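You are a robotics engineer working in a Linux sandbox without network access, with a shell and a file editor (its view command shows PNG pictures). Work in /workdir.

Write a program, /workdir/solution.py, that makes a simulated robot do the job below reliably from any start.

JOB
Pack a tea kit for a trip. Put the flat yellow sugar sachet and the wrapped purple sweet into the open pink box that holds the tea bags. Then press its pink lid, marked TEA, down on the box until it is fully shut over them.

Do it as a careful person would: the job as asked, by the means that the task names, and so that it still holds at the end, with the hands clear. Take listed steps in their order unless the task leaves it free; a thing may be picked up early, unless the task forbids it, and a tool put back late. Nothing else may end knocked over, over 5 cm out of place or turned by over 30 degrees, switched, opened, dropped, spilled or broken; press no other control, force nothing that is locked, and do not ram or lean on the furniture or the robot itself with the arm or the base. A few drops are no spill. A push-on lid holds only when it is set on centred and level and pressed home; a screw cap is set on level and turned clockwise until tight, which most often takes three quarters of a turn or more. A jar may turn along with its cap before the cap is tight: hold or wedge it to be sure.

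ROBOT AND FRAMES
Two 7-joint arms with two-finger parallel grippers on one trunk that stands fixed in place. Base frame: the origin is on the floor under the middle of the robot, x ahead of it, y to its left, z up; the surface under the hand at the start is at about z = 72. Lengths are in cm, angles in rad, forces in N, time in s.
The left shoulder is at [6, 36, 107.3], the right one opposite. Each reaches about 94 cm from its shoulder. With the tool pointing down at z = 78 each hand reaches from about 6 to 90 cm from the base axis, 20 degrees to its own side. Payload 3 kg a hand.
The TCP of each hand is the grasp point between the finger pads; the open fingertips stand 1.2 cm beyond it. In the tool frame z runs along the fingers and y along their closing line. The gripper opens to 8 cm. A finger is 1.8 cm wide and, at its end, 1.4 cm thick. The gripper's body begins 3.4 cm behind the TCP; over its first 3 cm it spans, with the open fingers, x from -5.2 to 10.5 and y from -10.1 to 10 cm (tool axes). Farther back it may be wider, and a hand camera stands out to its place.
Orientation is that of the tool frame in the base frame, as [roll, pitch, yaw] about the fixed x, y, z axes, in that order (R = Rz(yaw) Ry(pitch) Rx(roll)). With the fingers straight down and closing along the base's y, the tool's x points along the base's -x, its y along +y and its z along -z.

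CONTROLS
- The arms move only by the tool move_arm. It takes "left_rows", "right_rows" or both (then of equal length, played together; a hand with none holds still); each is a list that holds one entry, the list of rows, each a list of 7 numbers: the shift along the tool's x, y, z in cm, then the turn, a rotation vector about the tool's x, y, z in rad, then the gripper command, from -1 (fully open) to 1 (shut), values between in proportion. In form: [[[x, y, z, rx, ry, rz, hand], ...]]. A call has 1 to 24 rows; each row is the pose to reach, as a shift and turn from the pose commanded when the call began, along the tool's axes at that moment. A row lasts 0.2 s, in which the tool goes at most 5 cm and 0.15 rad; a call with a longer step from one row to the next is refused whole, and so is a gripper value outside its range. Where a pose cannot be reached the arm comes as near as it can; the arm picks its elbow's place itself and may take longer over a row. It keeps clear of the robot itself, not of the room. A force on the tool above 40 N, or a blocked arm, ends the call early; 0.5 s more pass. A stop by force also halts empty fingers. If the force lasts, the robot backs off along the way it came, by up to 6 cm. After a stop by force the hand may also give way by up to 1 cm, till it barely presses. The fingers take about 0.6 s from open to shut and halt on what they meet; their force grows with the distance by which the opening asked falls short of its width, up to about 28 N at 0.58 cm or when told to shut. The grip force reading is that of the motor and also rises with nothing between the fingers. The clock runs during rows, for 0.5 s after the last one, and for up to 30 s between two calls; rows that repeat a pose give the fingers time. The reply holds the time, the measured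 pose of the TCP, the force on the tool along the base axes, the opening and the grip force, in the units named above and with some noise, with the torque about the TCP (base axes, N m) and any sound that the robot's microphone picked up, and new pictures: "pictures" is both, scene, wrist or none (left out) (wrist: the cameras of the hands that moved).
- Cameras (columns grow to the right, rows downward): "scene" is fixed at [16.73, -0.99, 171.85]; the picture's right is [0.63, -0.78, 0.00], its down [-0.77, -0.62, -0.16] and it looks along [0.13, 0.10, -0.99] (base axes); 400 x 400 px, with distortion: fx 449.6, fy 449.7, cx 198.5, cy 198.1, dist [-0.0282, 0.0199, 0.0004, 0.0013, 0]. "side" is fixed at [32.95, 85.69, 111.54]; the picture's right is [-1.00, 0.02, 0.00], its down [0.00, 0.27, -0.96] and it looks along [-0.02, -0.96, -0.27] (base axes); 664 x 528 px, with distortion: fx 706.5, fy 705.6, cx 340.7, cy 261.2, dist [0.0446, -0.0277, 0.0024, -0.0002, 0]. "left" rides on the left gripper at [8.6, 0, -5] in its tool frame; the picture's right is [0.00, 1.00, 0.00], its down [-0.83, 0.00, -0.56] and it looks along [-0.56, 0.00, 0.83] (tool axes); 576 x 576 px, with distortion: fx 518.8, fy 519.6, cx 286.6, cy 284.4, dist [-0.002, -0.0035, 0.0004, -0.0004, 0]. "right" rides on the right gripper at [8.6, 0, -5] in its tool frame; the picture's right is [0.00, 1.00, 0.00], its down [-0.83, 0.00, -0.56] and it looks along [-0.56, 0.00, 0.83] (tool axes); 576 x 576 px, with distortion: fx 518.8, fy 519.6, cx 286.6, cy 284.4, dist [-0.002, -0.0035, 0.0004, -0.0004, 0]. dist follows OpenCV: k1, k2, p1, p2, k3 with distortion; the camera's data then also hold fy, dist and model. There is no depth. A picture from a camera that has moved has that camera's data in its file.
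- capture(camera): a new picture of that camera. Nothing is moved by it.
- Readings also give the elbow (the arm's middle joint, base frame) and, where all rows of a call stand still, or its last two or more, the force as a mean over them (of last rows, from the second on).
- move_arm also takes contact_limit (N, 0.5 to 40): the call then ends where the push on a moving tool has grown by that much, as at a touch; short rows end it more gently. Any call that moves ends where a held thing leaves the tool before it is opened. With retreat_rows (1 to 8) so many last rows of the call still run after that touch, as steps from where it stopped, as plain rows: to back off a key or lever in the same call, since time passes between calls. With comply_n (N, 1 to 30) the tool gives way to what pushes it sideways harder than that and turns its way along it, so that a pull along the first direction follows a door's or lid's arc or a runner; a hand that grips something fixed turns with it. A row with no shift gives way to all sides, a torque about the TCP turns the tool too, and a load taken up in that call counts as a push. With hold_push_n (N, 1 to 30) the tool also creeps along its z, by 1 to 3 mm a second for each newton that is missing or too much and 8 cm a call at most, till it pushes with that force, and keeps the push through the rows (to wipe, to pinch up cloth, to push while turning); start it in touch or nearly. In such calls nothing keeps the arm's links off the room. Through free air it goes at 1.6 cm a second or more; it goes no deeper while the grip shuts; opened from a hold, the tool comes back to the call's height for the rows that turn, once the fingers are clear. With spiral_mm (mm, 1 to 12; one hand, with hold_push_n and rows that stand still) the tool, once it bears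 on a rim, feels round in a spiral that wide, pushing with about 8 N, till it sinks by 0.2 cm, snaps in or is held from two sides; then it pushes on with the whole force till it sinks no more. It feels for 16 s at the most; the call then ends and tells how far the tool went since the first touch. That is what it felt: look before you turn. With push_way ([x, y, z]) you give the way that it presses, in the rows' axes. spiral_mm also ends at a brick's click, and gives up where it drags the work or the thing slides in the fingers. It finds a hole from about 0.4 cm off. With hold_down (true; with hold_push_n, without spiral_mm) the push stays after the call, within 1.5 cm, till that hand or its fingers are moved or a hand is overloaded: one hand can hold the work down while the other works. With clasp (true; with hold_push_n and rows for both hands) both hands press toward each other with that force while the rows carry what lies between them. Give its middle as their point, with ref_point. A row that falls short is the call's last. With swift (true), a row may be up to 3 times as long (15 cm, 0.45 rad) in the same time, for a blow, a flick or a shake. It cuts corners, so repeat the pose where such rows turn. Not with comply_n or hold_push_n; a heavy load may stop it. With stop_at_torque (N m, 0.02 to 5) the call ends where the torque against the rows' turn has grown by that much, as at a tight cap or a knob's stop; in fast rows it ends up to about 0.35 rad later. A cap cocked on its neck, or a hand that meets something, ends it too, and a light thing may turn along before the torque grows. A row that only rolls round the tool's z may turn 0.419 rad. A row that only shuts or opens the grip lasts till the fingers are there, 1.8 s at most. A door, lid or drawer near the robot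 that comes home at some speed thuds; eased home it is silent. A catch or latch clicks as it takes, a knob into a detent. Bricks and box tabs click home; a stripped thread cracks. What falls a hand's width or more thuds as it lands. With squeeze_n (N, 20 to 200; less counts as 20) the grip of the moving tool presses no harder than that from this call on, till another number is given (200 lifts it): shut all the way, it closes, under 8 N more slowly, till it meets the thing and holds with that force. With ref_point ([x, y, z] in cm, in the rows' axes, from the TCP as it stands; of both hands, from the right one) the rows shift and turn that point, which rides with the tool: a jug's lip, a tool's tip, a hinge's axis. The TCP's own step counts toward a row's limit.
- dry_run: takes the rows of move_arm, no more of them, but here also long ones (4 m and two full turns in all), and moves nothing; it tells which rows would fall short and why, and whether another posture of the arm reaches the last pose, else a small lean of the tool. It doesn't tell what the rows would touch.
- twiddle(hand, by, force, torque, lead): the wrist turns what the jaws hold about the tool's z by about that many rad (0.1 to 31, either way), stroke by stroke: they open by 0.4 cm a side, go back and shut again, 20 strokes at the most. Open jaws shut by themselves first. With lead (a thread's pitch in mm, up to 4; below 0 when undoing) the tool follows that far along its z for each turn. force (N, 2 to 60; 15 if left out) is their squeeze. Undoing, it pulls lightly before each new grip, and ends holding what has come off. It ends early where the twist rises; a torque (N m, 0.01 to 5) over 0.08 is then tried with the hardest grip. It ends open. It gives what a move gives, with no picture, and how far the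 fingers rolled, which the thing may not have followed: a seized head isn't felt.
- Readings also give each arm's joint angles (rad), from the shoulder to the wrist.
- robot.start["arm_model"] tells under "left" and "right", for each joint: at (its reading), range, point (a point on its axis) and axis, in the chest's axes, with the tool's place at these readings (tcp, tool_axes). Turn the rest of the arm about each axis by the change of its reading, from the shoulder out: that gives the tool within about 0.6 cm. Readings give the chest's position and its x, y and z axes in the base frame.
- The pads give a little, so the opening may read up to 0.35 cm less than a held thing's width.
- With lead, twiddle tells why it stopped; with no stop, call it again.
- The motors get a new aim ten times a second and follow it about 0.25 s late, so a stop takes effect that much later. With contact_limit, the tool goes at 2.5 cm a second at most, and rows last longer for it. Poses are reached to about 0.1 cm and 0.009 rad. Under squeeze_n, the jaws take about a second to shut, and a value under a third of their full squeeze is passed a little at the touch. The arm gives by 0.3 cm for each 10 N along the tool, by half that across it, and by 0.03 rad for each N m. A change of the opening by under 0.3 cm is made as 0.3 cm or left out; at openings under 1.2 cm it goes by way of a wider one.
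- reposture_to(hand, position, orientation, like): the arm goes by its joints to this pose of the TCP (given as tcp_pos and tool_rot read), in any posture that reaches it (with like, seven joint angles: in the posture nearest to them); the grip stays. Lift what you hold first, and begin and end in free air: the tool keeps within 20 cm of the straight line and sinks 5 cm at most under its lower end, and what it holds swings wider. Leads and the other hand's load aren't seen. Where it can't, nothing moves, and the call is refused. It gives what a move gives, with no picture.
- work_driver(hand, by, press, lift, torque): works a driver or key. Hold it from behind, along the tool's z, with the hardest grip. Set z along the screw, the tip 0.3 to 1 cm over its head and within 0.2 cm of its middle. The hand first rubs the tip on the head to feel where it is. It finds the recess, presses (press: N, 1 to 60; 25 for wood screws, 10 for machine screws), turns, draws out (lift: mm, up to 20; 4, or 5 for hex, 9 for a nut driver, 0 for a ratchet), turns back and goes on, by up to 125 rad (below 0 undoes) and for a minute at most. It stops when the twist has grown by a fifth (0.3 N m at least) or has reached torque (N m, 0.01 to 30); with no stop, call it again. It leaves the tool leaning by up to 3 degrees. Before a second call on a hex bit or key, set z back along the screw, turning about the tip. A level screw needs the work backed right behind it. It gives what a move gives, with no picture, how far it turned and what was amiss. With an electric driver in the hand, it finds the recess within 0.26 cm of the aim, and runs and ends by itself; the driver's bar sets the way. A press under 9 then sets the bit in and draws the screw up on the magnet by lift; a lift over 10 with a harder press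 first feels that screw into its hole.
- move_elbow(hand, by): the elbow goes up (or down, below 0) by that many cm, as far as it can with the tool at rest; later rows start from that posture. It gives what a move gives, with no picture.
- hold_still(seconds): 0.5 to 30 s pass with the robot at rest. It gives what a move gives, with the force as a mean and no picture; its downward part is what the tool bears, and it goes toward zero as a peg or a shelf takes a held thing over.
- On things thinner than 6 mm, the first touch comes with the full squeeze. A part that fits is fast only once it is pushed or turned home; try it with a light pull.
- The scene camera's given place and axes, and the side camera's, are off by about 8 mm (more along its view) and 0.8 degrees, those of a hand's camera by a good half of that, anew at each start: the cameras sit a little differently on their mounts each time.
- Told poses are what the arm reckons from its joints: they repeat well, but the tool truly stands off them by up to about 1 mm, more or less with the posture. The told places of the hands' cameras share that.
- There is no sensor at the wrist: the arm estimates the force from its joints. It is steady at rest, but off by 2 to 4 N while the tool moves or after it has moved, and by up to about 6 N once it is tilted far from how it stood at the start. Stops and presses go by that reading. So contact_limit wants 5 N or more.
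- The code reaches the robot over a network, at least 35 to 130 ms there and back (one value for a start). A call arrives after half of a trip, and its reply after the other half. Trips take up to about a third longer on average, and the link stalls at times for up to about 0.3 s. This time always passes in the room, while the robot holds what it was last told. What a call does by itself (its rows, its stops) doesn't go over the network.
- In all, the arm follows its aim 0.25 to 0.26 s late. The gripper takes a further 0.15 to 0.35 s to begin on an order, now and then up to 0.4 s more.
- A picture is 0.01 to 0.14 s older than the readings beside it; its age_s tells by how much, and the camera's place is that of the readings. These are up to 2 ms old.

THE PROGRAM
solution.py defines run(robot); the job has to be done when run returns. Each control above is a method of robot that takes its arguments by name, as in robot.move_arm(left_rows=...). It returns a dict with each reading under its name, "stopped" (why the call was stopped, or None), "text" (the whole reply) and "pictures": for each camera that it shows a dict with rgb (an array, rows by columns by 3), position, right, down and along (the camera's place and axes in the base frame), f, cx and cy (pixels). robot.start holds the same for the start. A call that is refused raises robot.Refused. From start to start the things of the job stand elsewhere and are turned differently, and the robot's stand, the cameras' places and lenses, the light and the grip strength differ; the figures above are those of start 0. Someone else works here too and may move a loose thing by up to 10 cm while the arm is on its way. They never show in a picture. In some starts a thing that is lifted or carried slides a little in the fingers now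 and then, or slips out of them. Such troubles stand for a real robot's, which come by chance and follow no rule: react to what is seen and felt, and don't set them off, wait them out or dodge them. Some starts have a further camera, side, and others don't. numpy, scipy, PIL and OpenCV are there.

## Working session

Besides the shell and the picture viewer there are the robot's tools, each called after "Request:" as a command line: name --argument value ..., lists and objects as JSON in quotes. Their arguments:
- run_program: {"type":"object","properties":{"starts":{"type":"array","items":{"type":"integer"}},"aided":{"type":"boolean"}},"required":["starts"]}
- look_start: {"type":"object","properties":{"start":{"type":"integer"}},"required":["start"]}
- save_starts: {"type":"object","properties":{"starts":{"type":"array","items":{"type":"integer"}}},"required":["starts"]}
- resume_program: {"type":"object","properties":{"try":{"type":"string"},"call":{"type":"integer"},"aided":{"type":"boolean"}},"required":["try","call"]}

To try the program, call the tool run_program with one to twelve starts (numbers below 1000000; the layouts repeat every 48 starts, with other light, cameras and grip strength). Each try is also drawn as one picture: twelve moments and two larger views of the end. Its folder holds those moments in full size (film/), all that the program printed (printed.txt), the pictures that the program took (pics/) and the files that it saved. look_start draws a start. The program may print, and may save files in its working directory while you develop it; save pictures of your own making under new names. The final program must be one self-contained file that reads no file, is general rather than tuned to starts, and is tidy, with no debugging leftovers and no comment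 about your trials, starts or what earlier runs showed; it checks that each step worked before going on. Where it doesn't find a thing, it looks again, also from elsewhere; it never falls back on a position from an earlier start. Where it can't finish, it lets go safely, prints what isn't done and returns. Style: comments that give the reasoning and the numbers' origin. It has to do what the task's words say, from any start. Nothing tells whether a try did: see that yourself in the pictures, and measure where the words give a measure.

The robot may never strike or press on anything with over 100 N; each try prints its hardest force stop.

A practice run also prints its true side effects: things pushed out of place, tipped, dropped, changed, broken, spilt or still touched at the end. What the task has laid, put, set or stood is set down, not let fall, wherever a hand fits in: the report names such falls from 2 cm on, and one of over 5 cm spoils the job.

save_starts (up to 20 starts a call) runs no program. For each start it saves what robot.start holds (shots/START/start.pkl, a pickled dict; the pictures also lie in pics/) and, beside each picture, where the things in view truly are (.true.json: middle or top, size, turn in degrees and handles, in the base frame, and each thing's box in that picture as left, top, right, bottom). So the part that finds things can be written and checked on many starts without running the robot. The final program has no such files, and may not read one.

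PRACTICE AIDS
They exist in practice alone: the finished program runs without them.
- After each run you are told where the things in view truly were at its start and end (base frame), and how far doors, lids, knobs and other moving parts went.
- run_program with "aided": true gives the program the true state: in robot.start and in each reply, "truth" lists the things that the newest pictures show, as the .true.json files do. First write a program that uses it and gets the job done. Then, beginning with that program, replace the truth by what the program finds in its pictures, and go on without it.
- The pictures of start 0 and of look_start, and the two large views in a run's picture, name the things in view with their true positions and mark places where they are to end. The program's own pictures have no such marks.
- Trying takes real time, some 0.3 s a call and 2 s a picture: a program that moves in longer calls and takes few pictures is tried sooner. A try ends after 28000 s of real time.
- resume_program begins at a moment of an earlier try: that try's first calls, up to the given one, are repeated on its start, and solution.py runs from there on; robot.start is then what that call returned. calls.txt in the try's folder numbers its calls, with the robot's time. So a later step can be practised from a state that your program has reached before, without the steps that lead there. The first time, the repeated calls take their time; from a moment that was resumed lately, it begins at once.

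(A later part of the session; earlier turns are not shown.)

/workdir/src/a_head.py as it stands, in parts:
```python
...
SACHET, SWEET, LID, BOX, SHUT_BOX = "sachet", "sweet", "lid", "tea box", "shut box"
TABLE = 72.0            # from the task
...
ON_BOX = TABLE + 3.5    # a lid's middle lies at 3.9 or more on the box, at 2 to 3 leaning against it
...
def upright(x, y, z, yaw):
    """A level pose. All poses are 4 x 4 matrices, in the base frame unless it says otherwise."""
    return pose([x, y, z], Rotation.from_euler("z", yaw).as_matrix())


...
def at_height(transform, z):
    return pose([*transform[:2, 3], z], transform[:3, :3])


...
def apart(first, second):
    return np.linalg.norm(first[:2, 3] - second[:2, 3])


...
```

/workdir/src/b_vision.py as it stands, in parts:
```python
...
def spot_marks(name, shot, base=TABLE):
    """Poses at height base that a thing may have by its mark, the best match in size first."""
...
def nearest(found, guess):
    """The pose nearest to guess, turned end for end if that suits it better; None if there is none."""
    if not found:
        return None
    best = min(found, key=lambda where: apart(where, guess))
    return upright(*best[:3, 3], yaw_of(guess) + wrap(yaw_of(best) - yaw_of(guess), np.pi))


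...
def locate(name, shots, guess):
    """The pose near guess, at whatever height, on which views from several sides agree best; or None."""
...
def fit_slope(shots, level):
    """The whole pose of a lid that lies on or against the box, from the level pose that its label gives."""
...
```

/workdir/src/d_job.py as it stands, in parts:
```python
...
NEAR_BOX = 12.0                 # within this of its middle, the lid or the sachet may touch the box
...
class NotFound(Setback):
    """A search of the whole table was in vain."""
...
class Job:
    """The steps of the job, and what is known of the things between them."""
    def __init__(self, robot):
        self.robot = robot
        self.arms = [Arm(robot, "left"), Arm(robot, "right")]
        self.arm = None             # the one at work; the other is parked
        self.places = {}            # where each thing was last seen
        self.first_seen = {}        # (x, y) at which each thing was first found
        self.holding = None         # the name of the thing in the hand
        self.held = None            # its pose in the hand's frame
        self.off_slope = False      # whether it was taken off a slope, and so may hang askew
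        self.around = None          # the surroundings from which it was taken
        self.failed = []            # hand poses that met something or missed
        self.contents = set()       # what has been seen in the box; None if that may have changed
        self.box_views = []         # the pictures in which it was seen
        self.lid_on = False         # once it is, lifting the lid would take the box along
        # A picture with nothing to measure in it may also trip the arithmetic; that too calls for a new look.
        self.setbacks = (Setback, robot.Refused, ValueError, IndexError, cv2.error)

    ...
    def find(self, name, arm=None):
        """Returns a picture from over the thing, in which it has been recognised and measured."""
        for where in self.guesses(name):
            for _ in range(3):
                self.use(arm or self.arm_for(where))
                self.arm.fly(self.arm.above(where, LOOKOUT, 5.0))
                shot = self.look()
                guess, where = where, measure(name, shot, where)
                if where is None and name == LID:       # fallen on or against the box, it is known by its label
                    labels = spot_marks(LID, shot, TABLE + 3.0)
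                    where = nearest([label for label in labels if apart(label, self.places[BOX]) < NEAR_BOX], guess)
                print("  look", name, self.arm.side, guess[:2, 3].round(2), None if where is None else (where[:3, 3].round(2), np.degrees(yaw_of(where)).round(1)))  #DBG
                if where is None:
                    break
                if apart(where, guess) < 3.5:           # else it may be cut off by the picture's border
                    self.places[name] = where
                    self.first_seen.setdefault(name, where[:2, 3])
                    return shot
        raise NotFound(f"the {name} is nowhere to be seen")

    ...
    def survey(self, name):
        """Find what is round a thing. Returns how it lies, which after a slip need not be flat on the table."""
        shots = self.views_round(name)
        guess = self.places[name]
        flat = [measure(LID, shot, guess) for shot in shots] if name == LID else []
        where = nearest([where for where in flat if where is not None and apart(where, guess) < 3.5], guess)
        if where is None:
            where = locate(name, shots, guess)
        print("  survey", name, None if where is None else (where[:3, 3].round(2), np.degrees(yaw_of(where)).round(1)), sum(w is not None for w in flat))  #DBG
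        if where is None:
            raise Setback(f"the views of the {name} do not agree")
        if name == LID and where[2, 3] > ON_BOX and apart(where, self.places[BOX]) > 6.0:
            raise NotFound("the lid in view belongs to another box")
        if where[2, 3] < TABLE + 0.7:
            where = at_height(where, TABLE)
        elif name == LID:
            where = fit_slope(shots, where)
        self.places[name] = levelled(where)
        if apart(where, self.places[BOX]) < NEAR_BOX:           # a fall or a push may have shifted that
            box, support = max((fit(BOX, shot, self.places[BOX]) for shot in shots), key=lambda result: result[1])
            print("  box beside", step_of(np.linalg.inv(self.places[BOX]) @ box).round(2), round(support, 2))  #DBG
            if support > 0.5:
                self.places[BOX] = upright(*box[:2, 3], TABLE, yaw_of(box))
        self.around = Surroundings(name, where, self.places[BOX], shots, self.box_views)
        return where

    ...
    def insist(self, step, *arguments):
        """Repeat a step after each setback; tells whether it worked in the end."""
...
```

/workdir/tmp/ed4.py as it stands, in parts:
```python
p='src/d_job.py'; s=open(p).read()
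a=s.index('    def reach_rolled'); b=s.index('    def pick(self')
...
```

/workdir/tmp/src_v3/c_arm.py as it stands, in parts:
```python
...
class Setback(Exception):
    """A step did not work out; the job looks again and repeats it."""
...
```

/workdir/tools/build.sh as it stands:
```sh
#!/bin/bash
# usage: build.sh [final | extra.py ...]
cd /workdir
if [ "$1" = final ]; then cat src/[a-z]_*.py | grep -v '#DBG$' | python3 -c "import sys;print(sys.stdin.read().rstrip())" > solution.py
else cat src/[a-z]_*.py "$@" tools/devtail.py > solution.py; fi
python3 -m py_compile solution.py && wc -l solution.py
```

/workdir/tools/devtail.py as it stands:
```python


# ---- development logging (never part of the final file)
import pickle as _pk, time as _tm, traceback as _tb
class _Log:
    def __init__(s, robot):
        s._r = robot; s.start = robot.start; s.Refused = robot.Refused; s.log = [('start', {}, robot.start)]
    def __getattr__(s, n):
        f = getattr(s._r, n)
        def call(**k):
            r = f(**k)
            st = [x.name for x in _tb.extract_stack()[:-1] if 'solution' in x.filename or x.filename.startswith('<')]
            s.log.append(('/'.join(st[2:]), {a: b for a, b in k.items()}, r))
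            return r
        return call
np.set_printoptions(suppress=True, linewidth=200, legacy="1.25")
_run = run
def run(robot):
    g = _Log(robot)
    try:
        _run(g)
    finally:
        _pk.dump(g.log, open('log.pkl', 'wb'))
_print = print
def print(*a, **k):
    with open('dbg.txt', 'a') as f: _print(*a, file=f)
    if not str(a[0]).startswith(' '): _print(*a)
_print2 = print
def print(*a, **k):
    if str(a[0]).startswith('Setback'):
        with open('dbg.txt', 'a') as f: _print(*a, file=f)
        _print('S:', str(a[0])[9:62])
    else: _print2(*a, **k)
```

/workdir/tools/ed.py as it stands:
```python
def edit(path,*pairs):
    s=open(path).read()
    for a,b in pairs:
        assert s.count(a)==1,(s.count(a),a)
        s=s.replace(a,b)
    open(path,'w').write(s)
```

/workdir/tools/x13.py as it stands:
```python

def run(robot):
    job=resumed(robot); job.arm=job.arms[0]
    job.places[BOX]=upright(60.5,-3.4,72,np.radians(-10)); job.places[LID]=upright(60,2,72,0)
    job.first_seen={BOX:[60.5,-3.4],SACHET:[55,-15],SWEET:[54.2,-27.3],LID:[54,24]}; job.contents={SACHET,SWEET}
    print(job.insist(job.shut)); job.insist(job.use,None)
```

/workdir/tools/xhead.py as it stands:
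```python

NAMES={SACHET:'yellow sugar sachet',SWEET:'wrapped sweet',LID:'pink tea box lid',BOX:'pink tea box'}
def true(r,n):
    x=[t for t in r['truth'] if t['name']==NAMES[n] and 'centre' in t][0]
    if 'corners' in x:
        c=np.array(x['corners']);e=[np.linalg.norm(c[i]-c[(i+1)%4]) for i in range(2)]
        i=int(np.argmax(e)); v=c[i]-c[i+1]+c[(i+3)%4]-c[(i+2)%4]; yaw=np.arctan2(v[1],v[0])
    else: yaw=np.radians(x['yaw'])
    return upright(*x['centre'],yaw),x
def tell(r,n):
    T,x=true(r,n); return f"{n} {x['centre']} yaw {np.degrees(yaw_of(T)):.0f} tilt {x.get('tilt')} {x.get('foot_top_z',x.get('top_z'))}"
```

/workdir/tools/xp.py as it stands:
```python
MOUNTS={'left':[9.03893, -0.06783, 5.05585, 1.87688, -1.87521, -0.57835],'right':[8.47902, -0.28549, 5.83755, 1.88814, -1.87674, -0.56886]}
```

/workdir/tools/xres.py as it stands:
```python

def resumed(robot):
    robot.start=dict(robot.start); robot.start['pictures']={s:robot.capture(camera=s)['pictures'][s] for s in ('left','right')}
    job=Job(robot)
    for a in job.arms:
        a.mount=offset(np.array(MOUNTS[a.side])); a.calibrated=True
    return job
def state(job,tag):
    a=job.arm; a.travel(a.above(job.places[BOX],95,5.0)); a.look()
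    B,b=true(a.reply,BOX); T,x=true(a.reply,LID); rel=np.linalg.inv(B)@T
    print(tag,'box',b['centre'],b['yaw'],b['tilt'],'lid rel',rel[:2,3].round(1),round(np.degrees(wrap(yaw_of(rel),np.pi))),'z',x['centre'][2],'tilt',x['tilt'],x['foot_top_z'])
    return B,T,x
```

View /workdir/tmp/a.png

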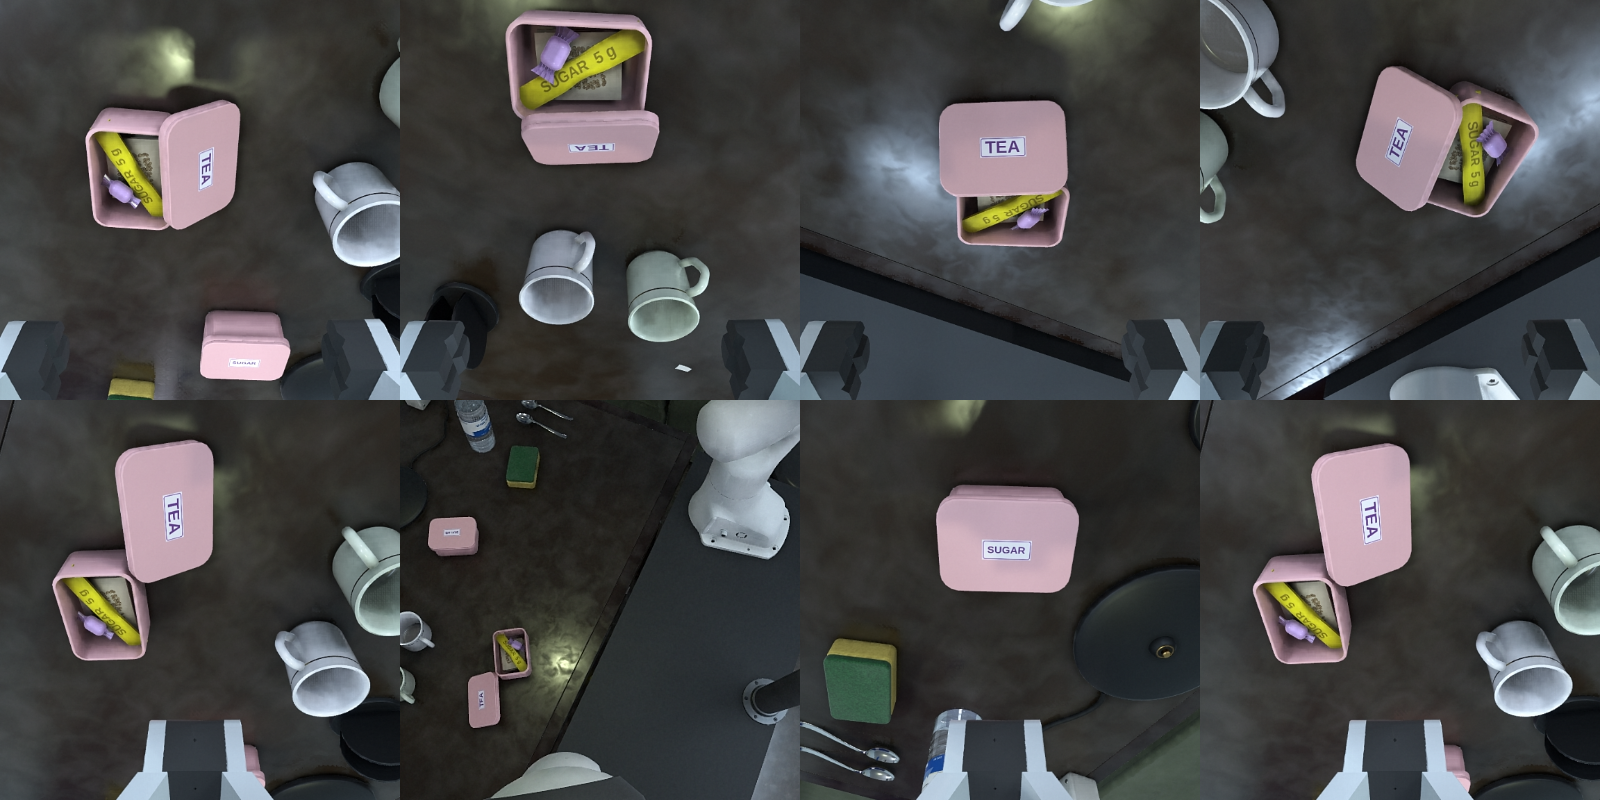

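```bash
cd /workdir; cat > tmp/ed5.py <<'EOF'
import sys; sys.path.insert(0,'tools')
from ed import edit
edit('src/d_job.py',
('''        self.holding = None         # the name of the thing in the hand
''','''        self.strangers = []         # lids that have turned out to belong to another box
        self.holding = None         # the name of the thing in the hand
'''),
('''                    labels = spot_marks(LID, shot, TABLE + 3.0)
                    where = nearest([label for label in labels if apart(label, self.places[BOX]) < NEAR_BOX], guess)
''','''                    where = nearest([label for label in spot_marks(LID, shot, TABLE + 3.0)
                                     if all(apart(label, other) > 3.0 for other in self.strangers)], guess)
'''),
('''        if name == LID and where[2, 3] > ON_BOX and apart(where, self.places[BOX]) > 6.0:
            raise NotFound("the lid in view belongs to another box")
        if where[2, 3] < TABLE + 0.7:
            where = at_height(where, TABLE)
        elif name == LID:
            where = fit_slope(shots, where)
''','''        if where[2, 3] < TABLE + 0.7:
            where = at_height(where, TABLE)
        elif name == LID:
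            where = fit_slope(shots, where)
            if where[2, 3] > ON_BOX and apart(where, self.places[BOX]) > 6.0:
                self.strangers.append(where)
                raise Setback("the lid in view belongs to another box")
'''))
EOF
python3 tmp/ed5.py; sed -n '/def guesses/,/def look_again/p' src/d_job.py | grep -v DBG
```

```text
    def guesses(self, name):
        """Places worth a close look: the last known, the scene camera's, then a hand camera's sweep."""
        if name in self.places:
            yield self.places[name]
        self.use(None)
        scene = Shot(self.robot.capture(camera="scene")["pictures"]["scene"])
        for other in {SACHET, SWEET, LID} - {name} - set(self.places):
            for where in spot(other, scene)[:1]:
                self.places[other] = where
        yield from spot(name, scene)[:3]
        if name != BOX:             # the scene camera misses what lies on or against the box
            yield from (self.places[BOX] @ upright(0, y, 0, 0) for y in (5, -5))
        for arm in self.arms:
            for distance, heading in ((36, 0.2), (40, 0.7), (45, 1.1), (62, 0.7), (60, 0.25)):
                self.use(arm)
                arm.fly(arm.from_polar(distance, -heading * arm.sign, TABLE + 32.0, arm.sign * np.pi / 4))
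                yield from spot(name, arm.look())[:2]

    def find(self, name, arm=None):
        """Returns a picture from over the thing, in which it has been recognised and measured."""
        for where in self.guesses(name):
            for _ in range(3):
                self.use(arm or self.arm_for(where))
                self.arm.fly(self.arm.above(where, LOOKOUT, 5.0))
                shot = self.look()
                guess, where = where, measure(name, shot, where)
                if where is None and name == LID:       # fallen on or against the box, it is known by its label
                    where = nearest([label for label in spot_marks(LID, shot, TABLE + 3.0)
                                     if all(apart(label, other) > 3.0 for other in self.strangers)], guess)
                if where is None:
                    break
                if apart(where, guess) < 3.5:           # else it may be cut off by the picture's border
                    self.places[name] = where
                    self.first_seen.setdefault(name, where[:2, 3])
                    return shot
        raise NotFound(f"the {name} is nowhere to be seen")

    def calibrate(self, arm):
        """Find the hand camera's mounting error from views of the box all round the wrist's range."""
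        # An arm that only hands something over may not reach the box; the lid serves as well.
        name = LID if arm.room(self.places[BOX][:2, 3]) < -3.0 else BOX
        self.find(name, arm)
        target, shots = self.places[name], []
        distance, heading = arm.polar(target)[:2]
        for twist, z, shift in ((-1.3, 14, (3, -3)), (-0.4, 10, (0, 0)), (0.5, 20, (5, 1)), (1.4, 11, (1, 2))):
            view = arm.from_polar(distance, heading, TABLE + z, twist) @ upright(*shift, 0, 0)
            arm.travel(arm.within_ring(view), HOVER)
            shots.append(arm.look())

        def placing(numbers, shot):
            shift = shot.camera @ np.linalg.inv(shot.camera @ offset(numbers[3:]))
            return shift @ target @ upright(numbers[0], numbers[1], 0, numbers[2])

        # The task gives about 0.5 cm and 0.01 rad for the mounting error.
        numbers, support = fit_edges(name, shots, placing, [2, 2, 0.3] + [0.5] * 3 + [0.01] * 3,
                                     (45, 30, 15, 6, 3, 2))
        if min(support) < 0.5:
            raise Setback(f"the views of the {name} do not agree")
        arm.mount, arm.calibrated = arm.mount @ offset(numbers[3:]), True
        self.places[name] = target @ upright(numbers[0], numbers[1], 0, numbers[2])

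    def views_round(self, name):
        """Pictures of a thing from four sides, by the calibrated camera of the arm that is to handle it."""
        shots = [self.find(name)]
        arm = self.arm_for(self.places[name])
        if arm is not self.arm or not arm.calibrated:
            if not arm.calibrated:
                self.calibrate(arm)
            shots = [self.find(name, arm)]
        first = arm.polar(arm.at)[3]
        for twist in sorted(wrap(first + np.pi / 2 * np.arange(1, 4)), key=lambda twist: -twist * np.sign(first)):
            view = arm.from_polar(*arm.polar(self.places[name])[:2], LOOKOUT, np.clip(twist, -2.5, 2.5))
            arm.fly(arm.within_ring(view @ upright(3.0, 0, 0, 0)))
            shots.append(arm.look())
        return shots

    def survey(self, name):
        """Find what is round a thing. Returns how it lies, which after a slip need not be flat on the table."""
        shots = self.views_round(name)
        guess = self.places[name]
        flat = [measure(LID, shot, guess) for shot in shots] if name == LID else []
        where = nearest([where for where in flat if where is not None and apart(where, guess) < 3.5], guess)
        if where is None:
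            where = locate(name, shots, guess)
        if where is None:
            raise Setback(f"the views of the {name} do not agree")
        if where[2, 3] < TABLE + 0.7:
            where = at_height(where, TABLE)
        elif name == LID:
            where = fit_slope(shots, where)
            if where[2, 3] > ON_BOX and apart(where, self.places[BOX]) > 6.0:
                self.strangers.append(where)
                raise Setback("the lid in view belongs to another box")
        self.places[name] = levelled(where)
        if apart(where, self.places[BOX]) < NEAR_BOX:           # a fall or a push may have shifted that
            box, support = max((fit(BOX, shot, self.places[BOX]) for shot in shots), key=lambda result: result[1])
            if support > 0.5:
                self.places[BOX] = upright(*box[:2, 3], TABLE, yaw_of(box))
        self.around = Surroundings(name, where, self.places[BOX], shots, self.box_views)
        return where

    def look_again(self, name):
```

```bash
cd /workdir; cat > tools/x16.py <<'EOF'

def run(robot):
    job=Job(robot); job.insist(job.find,BOX)
    s=[t for t in robot.start['truth'] if t['name']=='pink sugar box' and 'centre' in t][0]
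    job.places[LID]=upright(*s['centre'][:2],72,np.radians(s['yaw']))
    print(job.insist(job.survey,LID),job.places[LID][:3,3].round(1),[w[:3,3].round(2) for w in job.strangers])
    job.insist(job.use,None)
EOF
tools/build.sh tools/xhead.py tools/x16.py
```

```text
1392 solution.py
```

Request:
run_program --starts '[3,13,22,31,40]' --aided true

```text
start 3: the program ran to its end; ended at 108 s after 56 calls; force stops 0; side effects: none; picture: runs/059_start3/film.png
truly, at the start (base frame, cm): yellow sugar sachet middle [45.0, -15.0, 72.3]; pink tea box top [42.0, 12.4, 72.3], turned 91.0 degrees; wrapped sweet middle [30.5, 1.4, 72.5], turned -33.0 degrees; pink tea box middle [42.0, 12.4, 74.3], turned 91.0 degrees; tea bag middle [42.0, 12.4, 74.4]; gold-banded cup middle [59.2, 22.9, 75.5], turned 165.0 degrees; tea bag middle [42.0, 12.4, 73.6]; tea bag middle [42.0, 12.4, 72.8]; pink sugar box lid middle [66.5, -10.0, 76.5], turned 28.0 degrees; pink tea box lid middle [44.0, 24.0, 72.5], turned -90.0 degrees; small paper scrap middle [75.4, 37.7, 72.1], its own corners [[74.9, 38.8, 72.1], [74.9, 36.6, 72.1], [75.9, 36.6, 72.1], [75.9, 38.8, 72.0]], 100% lying open; pink sugar box middle [66.5, -10.0, 74.3], turned 28.0 degrees; gold-banded cup middle [61.6, 12.6, 75.5], turned 175.0 degrees
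truly, at the end (base frame, cm): yellow sugar sachet middle [45.0, -15.0, 72.3]; pink tea box top [42.0, 12.4, 72.3], turned 91.0 degrees; wrapped sweet middle [30.5, 1.4, 72.5], turned -33.0 degrees; pink tea box middle [42.0, 12.4, 74.3], turned 91.0 degrees; teaspoon middle [65.0, -51.0, 72.7], turned 3.0 degrees; teaspoon middle [64.0, -46.0, 72.7], turned -1.0 degrees; sponge middle [62.0, -33.0, 73.6]
truly, parts that move: kettle base contact slides from 0 (shut) to 4 (open) mm: -0 at the start, -0 to -0 on the way, -0 at the end
S: the lid in view belongs to another box.
True [44.1 23.9 72. ] [array([ 66.48, -10.07,  76.02])]

start 13: the program ran to its end; ended at 71 s after 35 calls; force stops 0; side effects: none; picture: runs/059_start13/film.png
truly, at the start (base frame, cm): yellow sugar sachet middle [55.0, -15.0, 72.3]; pink tea box top [60.5, -3.4, 72.3], turned -10.0 degrees; wrapped sweet middle [54.2, -27.3, 72.5], turned 98.0 degrees; pink tea box middle [60.5, -3.4, 74.3], turned -10.0 degrees; pink tea box lid middle [54.0, 24.0, 72.5], turned -90.0 degrees; sponge middle [72.0, -33.0, 73.6]; tea bag middle [60.5, -3.4, 74.4]; gold-banded cup middle [69.2, 22.8, 75.5], turned 165.0 degrees; gold-banded cup middle [71.6, 12.6, 75.5], turned 175.0 degrees; tea bag middle [60.5, -3.4, 73.6]; water bottle middle [85.0, -36.0, 82.6], turned -90.0 degrees; teaspoon middle [74.0, -46.0, 72.7], turned -1.0 degrees; teaspoon middle [75.0, -51.0, 72.7], turned 3.0 degrees; pink sugar box lid middle [76.5, -10.0, 76.5], turned 28.0 degrees; pink sugar box middle [76.5, -10.0, 74.3], turned 28.0 degrees
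truly, at the end (base frame, cm): yellow sugar sachet middle [55.0, -15.0, 72.3]; pink tea box top [60.5, -3.4, 72.3], turned -10.0 degrees; wrapped sweet middle [54.2, -27.3, 72.5], turned 98.0 degrees; pink tea box middle [60.5, -3.4, 74.3], turned -10.0 degrees
truly, parts that move: kettle base contact slides from 0 (shut) to 4 (open) mm: -0 at the start, -0 to -0 on the way, -0 at the end
True [54.  23.9 72. ] []

start 22: the program ran to its end; ended at 108 s after 55 calls; force stops 0; side effects: none; picture: runs/059_start22/film.png
truly, at the start (base frame, cm): yellow sugar sachet middle [40.0, -15.0, 72.3]; pink tea box top [31.8, 9.2, 72.3], turned 30.0 degrees; wrapped sweet middle [30.0, 0.2, 72.5], turned -64.0 degrees; pink tea box middle [31.8, 9.2, 74.3], turned 30.0 degrees; pink sugar box lid middle [61.5, -10.0, 76.5], turned 28.0 degrees; pink tea box lid middle [39.0, 24.0, 72.5], turned -90.0 degrees; gold-banded cup middle [54.2, 22.9, 75.5], turned 165.0 degrees; pink sugar box middle [61.5, -10.0, 74.3], turned 28.0 degrees; gold-banded cup middle [56.6, 12.6, 75.5], turned 175.0 degrees; tea bag middle [31.8, 9.2, 74.4]; tea bag middle [31.8, 9.2, 73.6]; tea bag middle [31.8, 9.2, 72.8]; black napkin holder middle [72.5, 6.5, 75.7], turned -140.0 degrees; small paper scrap middle [70.4, 37.7, 72.1], its own corners [[69.9, 38.8, 72.1], [69.9, 36.6, 72.1], [70.9, 36.6, 72.1], [70.9, 38.8, 72.0]], 100% lying open; sponge middle [57.0, -33.0, 73.6]; water bottle middle [70.0, -36.0, 82.6], turned -90.0 degrees
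truly, at the end (base frame, cm): yellow sugar sachet middle [40.0, -15.0, 72.3]; pink tea box top [31.8, 9.2, 72.3], turned 30.0 degrees; wrapped sweet middle [30.0, 0.2, 72.5], turned -64.0 degrees; pink tea box middle [31.8, 9.2, 74.3], turned 30.0 degrees; teaspoon middle [60.0, -51.0, 72.7], turned 3.0 degrees; teaspoon middle [59.0, -46.0, 72.7], turned -1.0 degrees; sponge middle [57.0, -33.0, 73.6]; water bottle middle [70.0, -36.0, 82.6], turned -90.0 degrees
truly, parts that move: kettle base contact slides from 0 (shut) to 4 (open) mm: -0 at the start, -0 to -0 on the way, -0 at the end
S: the lid in view belongs to another box.
True [39. 24. 72.] [array([ 61.49, -10.  ,  75.92])]

start 31: the program ran to its end; ended at 107 s after 54 calls; force stops 0; side effects: none; picture: runs/059_start31/film.png
truly, at the start (base frame, cm): yellow sugar sachet middle [35.0, -15.0, 72.3]; pink tea box top [35.5, 10.2, 72.3], turned -132.0 degrees; wrapped sweet middle [28.1, -22.5, 72.5], turned 137.0 degrees; pink tea box middle [35.5, 10.2, 74.3], turned -132.0 degrees; lid middle [65.0, -36.0, 93.0], turned -90.0 degrees; water bottle middle [65.0, -36.0, 82.6], turned -90.0 degrees; gold-banded cup middle [49.2, 22.8, 75.5], turned 165.0 degrees; gold-banded cup middle [51.6, 12.6, 75.5], turned 175.0 degrees; pink sugar box lid middle [56.5, -10.0, 76.5], turned 28.0 degrees; kettle base contact middle [76.5, -13.0, 74.6], slid to -0.0 (shut 0.0, open 0.4); sponge middle [52.0, -33.0, 73.6]; tea bag middle [35.5, 10.2, 74.4]; pink tea box lid middle [34.0, 24.0, 72.5], turned -90.0 degrees; black kettle base plug middle [82.3, -43.0, 80.5], turned -90.0 degrees; pink sugar box middle [56.5, -10.0, 74.3], turned 28.0 degrees; black napkin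 holder middle [67.5, 6.5, 75.7], turned -140.0 degrees
truly, at the end (base frame, cm): yellow sugar sachet middle [35.0, -15.0, 72.3]; pink tea box top [35.5, 10.2, 72.3], turned -132.0 degrees; wrapped sweet middle [28.1, -22.5, 72.5], turned 137.0 degrees; pink tea box middle [35.5, 10.2, 74.3], turned -132.0 degrees; teaspoon middle [55.0, -51.0, 72.7], turned 3.0 degrees; lid middle [65.0, -36.0, 93.0], turned -90.0 degrees; teaspoon middle [54.0, -46.0, 72.7], turned -1.0 degrees; water bottle middle [65.0, -36.0, 82.6], turned -90.0 degrees; sponge middle [52.0, -33.0, 73.6]
truly, parts that move: kettle base contact slides from 0 (shut) to 4 (open) mm: -0 at the start, -0 to -0 on the way, -0 at the end; socket switch turns from 0 (shut) to 14 (open) degrees: 0 at the start, 0 to 0 on the way, 0 at the end
S: the lid in view belongs to another box.
True [34. 24. 72.] [array([ 56.52, -10.02,  76.  ])]

start 40: the program ran to its end; ended at 90 s after 41 calls; force stops 0; side effects: none; picture: runs/059_start40/film.png
truly, at the start (base frame, cm): yellow sugar sachet middle [40.0, -5.0, 72.3]; pink tea box top [44.0, 13.9, 72.3], turned 165.0 degrees; wrapped sweet middle [32.4, 8.3, 72.5], turned -54.0 degrees; pink tea box middle [44.0, 13.9, 74.3], turned 165.0 degrees; gold-banded cup middle [54.2, 32.9, 75.5], turned 165.0 degrees; pink tea box lid middle [39.0, 34.0, 72.5], turned -90.0 degrees; gold-banded cup middle [56.6, 22.6, 75.5], turned 175.0 degrees; pink sugar box lid middle [61.5, 0.0, 76.5], turned 28.0 degrees; tea bag middle [44.0, 13.9, 74.4]; tea bag middle [44.0, 13.9, 73.6]; tea bag middle [44.0, 13.9, 72.8]; pink sugar box middle [61.5, 0.0, 74.3], turned 28.0 degrees; small paper scrap middle [70.4, 47.7,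 72.1], its own corners [[69.9, 48.8, 72.1], [69.9, 46.6, 72.1], [70.9, 46.6, 72.1], [70.9, 48.8, 72.0]], 100% lying open; sponge middle [57.0, -23.0, 73.6]; water bottle middle [70.0, -26.0, 82.6], turned -90.0 degrees
truly, at the end (base frame, cm): yellow sugar sachet middle [40.0, -5.0, 72.3]; pink tea box top [44.0, 13.9, 72.3], turned 165.0 degrees; wrapped sweet middle [32.4, 8.3, 72.5], turned -54.0 degrees; pink tea box middle [44.0, 13.9, 74.3], turned 165.0 degrees; pink tea box lid middle [39.0, 34.0, 72.5], turned -90.0 degrees; gold-banded cup middle [54.2, 32.9, 75.5], turned 165.0 degrees
truly, parts that move: kettle base contact slides from 0 (shut) to 4 (open) mm: -0 at the start, -0 to -0 on the way, -0 at the end
S: the lid in view belongs to another box.
True [38.9 33.9 72. ] [array([61.48,  0.01, 76.01])]
```

```bash
cd /workdir; grep -hE "survey|slope|look lid" runs/059_*/dbg.txt | cut -c1-140
```

```text
  look lid right [ 76.5 -10. ] None
  look lid left [54.28 22.59] (array([54.53, 23.97, 72.  ]), 90.4)
  look lid left [54.53 23.97] (array([54.02, 23.9 , 72.  ]), 89.5)
  survey lid (array([54.02, 23.9 , 72.  ]), 89.5) 4
  look lid left [ 61.5 -10. ] (array([ 61.3 , -10.15,  75.  ]), 28.3)
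  look lid left [ 61.3  -10.15] (array([ 61.04, -10.26,  75.  ]), 28.4)
  survey lid (array([ 61.5, -10. ,  76. ]), 28.2) 1
   slope [0.84 0.84 0.84 0.84 0.84] [0. 0. 0. 0. 0.]
  look lid left [ 61.04 -10.26] None
  look lid right [40.57 25.31] (array([39.72, 24.64, 72.  ]), 89.3)
  look lid right [39.72 24.64] (array([39.04, 24.05, 72.  ]), 90.0)
  survey lid (array([39.04, 24.05, 72.  ]), 90.0) 4
  look lid right [ 66.5 -10. ] (array([66.66, -9.98, 75.  ]), 28.6)
  look lid right [66.66 -9.98] (array([67.  , -9.78, 75.  ]), 28.8)
  survey lid (array([ 66.49, -10.08,  76.  ]), 27.9) 0
   slope [0.8  0.79 0.8  0.8  0.79] [0. 0. 0. 0. 0.]
  look lid right [67.   -9.78] None
  look lid left [41.88 24.57] (array([43.27, 23.92, 72.  ]), 90.2)
  look lid left [43.27 23.92] (array([44.08, 23.88, 72.  ]), 90.0)
  survey lid (array([44.08, 23.88, 72.  ]), 90.0) 4
  look lid left [ 56.5 -10. ] (array([ 56.16, -10.51,  75.  ]), 29.2)
  look lid left [ 56.16 -10.51] (array([ 56.05, -10.3 ,  75.  ]), 27.8)
  survey lid (array([ 56.53, -10.02,  76.  ]), 27.8) 0
   slope [0.83 0.83 0.82 0.83 0.83] [0. 0. 0. 0. 0.]
  look lid left [ 56.05 -10.3 ] None
  look lid right [34.44 24.08] (array([33.97, 23.99, 72.  ]), 89.6)
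  look lid right [33.97 23.99] (array([34.02, 24.05, 72.  ]), 89.8)
  survey lid (array([34.02, 24.05, 72.  ]), 89.8) 4
  look lid left [61.5  0. ] (array([61.48, -0.14, 75.  ]), 28.3)
  look lid left [61.48 -0.14] (array([60.99, -0.24, 75.  ]), 28.9)
  survey lid (array([61.49,  0.01, 76.  ]), 28.9) 0
   slope [0.81 0.81 0.82 0.81 0.82] [0. 0. 0. 0. 0.]
  look lid left [60.99 -0.24] None
  look lid left [39.05 33.12] (array([38.86, 33.9 , 72.  ]), 90.5)
  survey lid (array([38.86, 33.9 , 72.  ]), 90.5) 4
```

```bash
cd /workdir; grep -h "survey lid" runs/04[0-6]*/dbg.txt | awk '{print $NF}' | sort | uniq -c; cat > tmp/ed6.py <<'EOF'
import sys; sys.path.insert(0,'tools')
from ed import edit
edit('src/d_job.py',
('''        where = nearest([where for where in flat if where is not None and apart(where, guess) < 3.5], guess)
        if where is None:
            where = locate(name, shots, guess)
''','''        flat = [where for where in flat if where is not None and apart(where, guess) < 3.5]
        # A single view may take the sugar box for a lid on the table.
        where = nearest(flat, guess) if len(flat) > 1 else locate(name, shots, guess)
'''))
EOF
python3 tmp/ed6.py; tools/build.sh tools/xp.py tools/xhead.py tools/xres.py tools/x13.py
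```

```text
     41 4
1404 solution.py
```

Request:
resume_program --try "048_start5005" --call 145 --aided true

```text
start 5005: the program ran to its end; ended at 389 s after 66 calls; force stops 0; side effects: none; picture: runs/060_start5005/film.png
truly, at the start (base frame, cm): yellow sugar sachet middle [55.0, -15.0, 72.3]; pink tea box top [60.5, -3.4, 72.3], turned -10.0 degrees; wrapped sweet middle [54.2, -27.3, 72.5], turned 98.0 degrees; pink tea box middle [60.5, -3.4, 74.3], turned -10.0 degrees; gold-banded cup middle [69.2, 22.8, 75.5], turned 165.0 degrees; gold-banded cup middle [71.6, 12.6, 75.5], turned 175.0 degrees; pink tea box lid middle [54.0, 24.0, 72.5], turned -90.0 degrees; small paper scrap middle [85.4, 37.7, 72.1], its own corners [[84.9, 38.8, 72.1], [84.9, 36.6, 72.1], [85.9, 36.6, 72.1], [85.9, 38.8, 72.0]], 100% lying open; tea bag middle [60.5, -3.4, 74.4]; tea bag middle [60.5, -3.4, 73.6]; black napkin holder middle [87.5, 6.5, 75.7], turned -140.0 degrees; tea bag middle [60.5, -3.4, 72.8]; sponge middle [72.0, -33.0, 73.6]; pink sugar box lid middle [76.5, -10.0, 76.5], turned 28.0 degrees; water bottle middle [85.0, -36.0, 82.6], turned -90.0 degrees; pink sugar box middle [76.5, -10.0, 74.3], turned 28.0 degrees
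truly, at the end (base frame, cm): yellow sugar sachet middle [60.5, -3.6, 75.1]; pink tea box top [60.5, -3.5, 72.3], turned -10.0 degrees; wrapped sweet middle [62.1, -4.9, 75.3], turned 50.0 degrees; pink tea box middle [60.5, -3.5, 74.3], turned -10.0 degrees
truly, parts that move: kettle base contact slides from 0 (shut) to 4 (open) mm: -0 at the start, -0 to -0 on the way, -0 at the end
S: the lid has to be laid down and taken anew.
True
```

```bash
cd /workdir; grep -hE "survey|slope|rolled|short|grip|seat|press|shut" runs/060_*/dbg.txt | cut -c1-140; tools/build.sh final; awk 'length>120' solution.py; python3 -m pyflakes solution.py 2>&1 | head; diff tmp/final_v3.py solution.py
```

```text
  survey lid (array([61.51,  2.61, 74.  ]), -10.0) 0
   slope [0.96 0.23 0.96 0.96 0.96] [36. 14. 36. 36. 36.]
  rolled [ 0.36  0.38  0.29  0.3  -0.4  -0.39  0.22  0.24 -0.82 -0.8 ] 0.63
  short [-0.04 -0.07  0.12] False
  grip 7.34 16.3 [61.53  2.41 75.03]
  survey lid (array([54.93,  7.68, 72.  ]), 171.2) 4
  grip 7.36 16.3 [54.93  7.64 73.42]
  seat True [60.51 -3.48 76.05] 0.001 [ 0.067 -0.033 -0.003]
  press [60.61 -3.49 75.84] True
  shut 0.98 [ 0.12 -0.05  0.03  0.   -0.    0.  ]
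1314 solution.py
python3.13: No module named pyflakes
101a102,106
> def inside_walls(box, points):
>     """How far points lie within the box's opening, which measures 8.6 by 6.0."""
>     return ([4.3, 3.0] - abs(apply(np.linalg.inv(box), points)[:, :2])).min(1)
> 
> 
411,415c416,428
<     where = best[1]
<     if name == LID and where is not None and where[2, 3] > ON_BOX:        # there its outline stands clear
<         step, _ = fit_edges(LID, shots, lambda step, _: where @ offset(step), [0.3] * 3 + [0.1] * 3, (14, 8, 4, 2))
<         return where @ upright(*step[:3], step[5])
<     return where
---
>     return best[1]
> 
> 
> def fit_slope(shots, level):
>     """The whole pose of a lid that lies on or against the box, from the level pose that its label gives."""
>     fits = []
>     # With one edge on the table and the other on the rim, it slopes by 0.66 across or 0.47 along.
>     for slope in ((0, 0), (0.66, 0), (-0.66, 0), (0, 0.47), (0, -0.47)):
>         guess = level @ offset([0, 0, LID_HEIGHT, *slope, 0]) @ upright(0, 0, -LID_HEIGHT, 0)
>         step, support = fit_edges(LID, shots, lambda step, _: guess @ offset(step), [0.3] * 3 + [0.15] * 3,
>                                   (20, 10, 5, 3, 2))
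>         fits.append((np.mean(support), guess @ offset(step)))
>     return max(fits, key=lambda entry: entry[0])[1]
525a539,548
>     def rolled_clearance(self, hand, box):
>         """The same for the open hand at any roll and height. One finger may dip into the box."""
>         finger = np.linspace(FINGER[:, None], FINGER[None], 7).reshape(-1, 3) + [0, WIDE_OPEN / 2, 0]
>         body = np.mgrid[-2.6:2.6:6j, -10.1:10.1:21j, 3.4:3.4:1j].reshape(3, -1).T
>         points = apply(hand, np.vstack([finger, finger * [1, -1, 1], body]))
>         low = points[points[:, 2] < TABLE + SHUT_HEIGHT]
>         beside = sample(self.to_any, (low[:, :2] - self.spots[0, 0]) / self.CELL)
>         return np.maximum(beside, inside_walls(box, low)).min(
>             initial=self.body_gap(self.to_tall, hand @ upright(0, 0, 3.4, 0)))
> 
781a805
>         self.strangers = []         # lids that have turned out to belong to another box
875,876c899,900
<                     labels = spot_marks(LID, shot, TABLE + 3.0)
<                     where = nearest([label for label in labels if apart(label, self.places[BOX]) < NEAR_BOX], guess)
---
>                     where = nearest([label for label in spot_marks(LID, shot, TABLE + 3.0)
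>                                      if all(apart(label, other) > 3.0 for other in self.strangers)], guess)
925c949
<         """Find how a thing lies, which after a slip need not be flat on the table, and what is round it."""
---
>         """Find what is round a thing. Returns how it lies, which after a slip need not be flat on the table."""
929,931c953,955
<         where = nearest([where for where in flat if where is not None], guess)
<         if where is None:
<             where = locate(name, shots, guess)
---
>         flat = [where for where in flat if where is not None and apart(where, guess) < 3.5]
>         # A single view may take the sugar box for a lid on the table.
>         where = nearest(flat, guess) if len(flat) > 1 else locate(name, shots, guess)
934,936c958,965
<         if name == LID and where[2, 3] > ON_BOX and apart(where, self.places[BOX]) > 6.0:
<             raise NotFound("the lid in view belongs to another box")
<         self.places[name] = where if where[2, 3] > TABLE + 0.7 else at_height(where, TABLE)
---
>         if where[2, 3] < TABLE + 0.7:
>             where = at_height(where, TABLE)
>         elif name == LID:
>             where = fit_slope(shots, where)
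>             if where[2, 3] > ON_BOX and apart(where, self.places[BOX]) > 6.0:
>                 self.strangers.append(where)
>                 raise Setback("the lid in view belongs to another box")
>         self.places[name] = levelled(where)
941c970,971
<         self.around = Surroundings(name, self.places[name], self.places[BOX], shots, self.box_views)
---
>         self.around = Surroundings(name, where, self.places[BOX], shots, self.box_views)
>         return where
1012,1014c1042,1047
<     def push_free(self, name, first, last):
<         """Slide a thing along the table with the shut fingers."""
<         arm = self.arm
---
>     def push_free(self, name):
>         """Slide a thing along the table with the shut fingers, if there is room; the step then begins anew."""
>         arm, push = self.arm, self.choose_push(name)
>         if push is None:
>             return
>         first, last = push
1024a1058
>         raise Setback(f"the {name} had to be pushed free first")
1026,1028c1060,1061
<     def pick(self, name):
<         """Take a thing, measuring it again on the way down, and check after a short lift that it came along."""
<         self.survey(name)
---
>     def reach_level(self, name):
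>         """Lower the open fingers round a thing, measuring it again on the way. Returns its pose in the hand."""
1031,1036c1064,1065
<         leaning = name == LID and TABLE < base < ON_BOX
<         push = self.choose_push(name) if merit < (0.15 if leaning else -0.4) else None
<         if push:
<             self.push_free(name, *push)
<             raise Setback(f"the {name} had to be pushed free first")
< 
---
>         if merit < -0.4:
>             self.push_free(name)
1044,1045c1073,1074
<         arm.move(at_height(hand, base + 3.0 + 1.5 * leaning), 0.4, contact_limit=TOUCH)
<         arm.settle(at_height(hand, base + 3.0 + 1.5 * leaning), 0.06 if name == LID else 0.1)
---
>         arm.move(at_height(hand, base + 3.0), 0.4, contact_limit=TOUCH)
>         arm.settle(at_height(hand, base + 3.0), 0.06 if name == LID else 0.1)
1049c1078
<         elif arm.feel(base + FINGERTIP - (1.0 if leaning else 0.3), 0.05):      # what it lies on may stop the fingers
---
>         elif arm.feel(base + FINGERTIP - 0.3, 0.05):        # what it lies on may stop the fingers
1051,1052c1080,1119
<         self.holding, self.held = name, upright(-grasp[0, 3] * grasp[0, 0], 0, base - arm.at[2, 3], 0)
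<         self.off_slope = leaning or (name == SACHET and base > TABLE)
---
>         return upright(-grasp[0, 3] * grasp[0, 0], 0, base - arm.at[2, 3], 0)
> 
>     def reach_rolled(self, lid):
>         """The same for a lid that leans against the box: the hand rolls toward its slope.
> 
>         Rolled by over 0.38, the lower finger meets the table before it is beside the skirt, and a lid
>         that is a further 0.28 out of line may be squeezed out; that one is better pushed off. Hooked
>         over the box's wall, where a push would drag the box along, the lid slopes by only 0.63.
>         """
>         arm, options = self.arm, []
>         for (shift, _), flip in product(GRASPS[LID], (0, np.pi)):
>             middle = lid @ upright(shift, 0, LID_HEIGHT / 2, flip)
>             slope, yaw = np.arcsin(middle[2, 1]), np.arctan2(-middle[0, 1], middle[1, 1])
>             rolled = upright(*middle[:3, 3], yaw) @ offset([0, 0, 0, np.clip(slope, -0.38, 0.38), 0, 0])
>             # The fingertips go from 2.15 short of the lid's middle to 0.3 beyond its underside.
>             way = [rolled @ upright(0, 0, FINGERTIP + z, 0) for z in (2.15, -0.85)]
>             gap = min(self.around.rolled_clearance(hand, self.places[BOX]) for hand in way)
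>             options.append((min(gap, 0.4) - 0.05 * abs(shift) - self.drawbacks(way[1]) - (abs(slope) > 0.66), *way))
>         merit, before, hand = max(options, key=lambda option: option[0])
>         if merit < -0.2:
>             self.push_free(LID)
>         self.failed.append(hand)
>         arm.opening = WIDE_OPEN
>         arm.travel(at_height(levelled(before), HOVER), HOVER)
>         arm.move(at_height(before, HOVER))
>         arm.move(before, 0.4, contact_limit=TOUCH)
>         arm.settle(before, 0.08)
>         arm.follow(arm.line(hand, 0.15), contact_limit=TOUCH)
>         if (np.linalg.inv(hand) @ arm.at)[2, 3] > 0.3:          # the table stops the lower finger by up to 0.15
>             arm.move(before, 0.4)
>             raise Setback("something is in the way beside the lid")
>         return np.linalg.inv(arm.at) @ lid
> 
>     def pick(self, name):
>         """Take a thing, and check after a short lift that it came along."""
>         where = self.survey(name)
>         arm, leaning = self.arm, name == LID and TABLE < where[2, 3] < ON_BOX
>         self.held = self.reach_rolled(where) if leaning else self.reach_level(name)
>         self.holding = name
>         self.off_slope = name == SACHET and where[2, 3] > TABLE
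1075c1142
<         # Hanging askew by 0.5 rad, an end of the lid or the sachet is 2.5 lower than its middle.
---
>         # Hanging askew by 0.5 rad, an end of the sachet is 2.5 lower than its middle.
1177a1245
>                 self.contents = None        # one of them may be in its way
```

```bash
cd /workdir && cp solution.py tmp/final_v4.py && wc -l solution.py && ls runs | tail -5 && head -60 solution.py
```

```text
1314 solution.py
059_start22
059_start3
059_start31
059_start40
060_start5005
"""Pack the tea kit: sugar sachet and sweet into the open tea box, then shut its lid.

The scene camera only says roughly where things are. Everything that needs
precision is measured with a hand camera, whose mounting error is first
calibrated on the tea box. The lid has about 1 mm of play on the box, so a
held thing and the box are measured in one and the same picture just before
they meet. Lengths are in cm, angles in rad, forces in N.
"""
from contextlib import suppress
from functools import cached_property
from itertools import product

import cv2
import numpy as np
from scipy import ndimage
from scipy.spatial.transform import Rotation

SACHET, SWEET, LID, BOX, SHUT_BOX = "sachet", "sweet", "lid", "tea box", "shut box"

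TABLE = 72.0            # from the task
RIM = 4.6               # the box's height
LID_HEIGHT = 1.1
SHUT_HEIGHT = 5.0       # the lid's skirt reaches 0.7 down over the rim
ON_BOX = TABLE + 3.5    # a lid's middle lies at 3.9 or more on the box, at 2 to 3 leaning against it


# ------------------------------------------------------------------ geometry

def pose(position, rotation):
    result = np.eye(4)
    result[:3, :3], result[:3, 3] = rotation, position
    return result


def upright(x, y, z, yaw):
    """A level pose. All poses are 4 x 4 matrices, in the base frame unless it says otherwise."""
    return pose([x, y, z], Rotation.from_euler("z", yaw).as_matrix())


def offset(step):
    """The pose for a shift and a rotation vector, six numbers in all."""
    return pose(step[:3], Rotation.from_rotvec(step[3:]).as_matrix())


def step_of(transform):
    return np.r_[transform[:3, 3], Rotation.from_matrix(transform[:3, :3]).as_rotvec()]


def apply(transform, points):
    return points @ transform[:3, :3].T + transform[:3, 3]


def at_height(transform, z):
    return pose([*transform[:2, 3], z], transform[:3, :3])


def levelled(transform):
    return upright(*transform[:3, 3], yaw_of(transform))
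```

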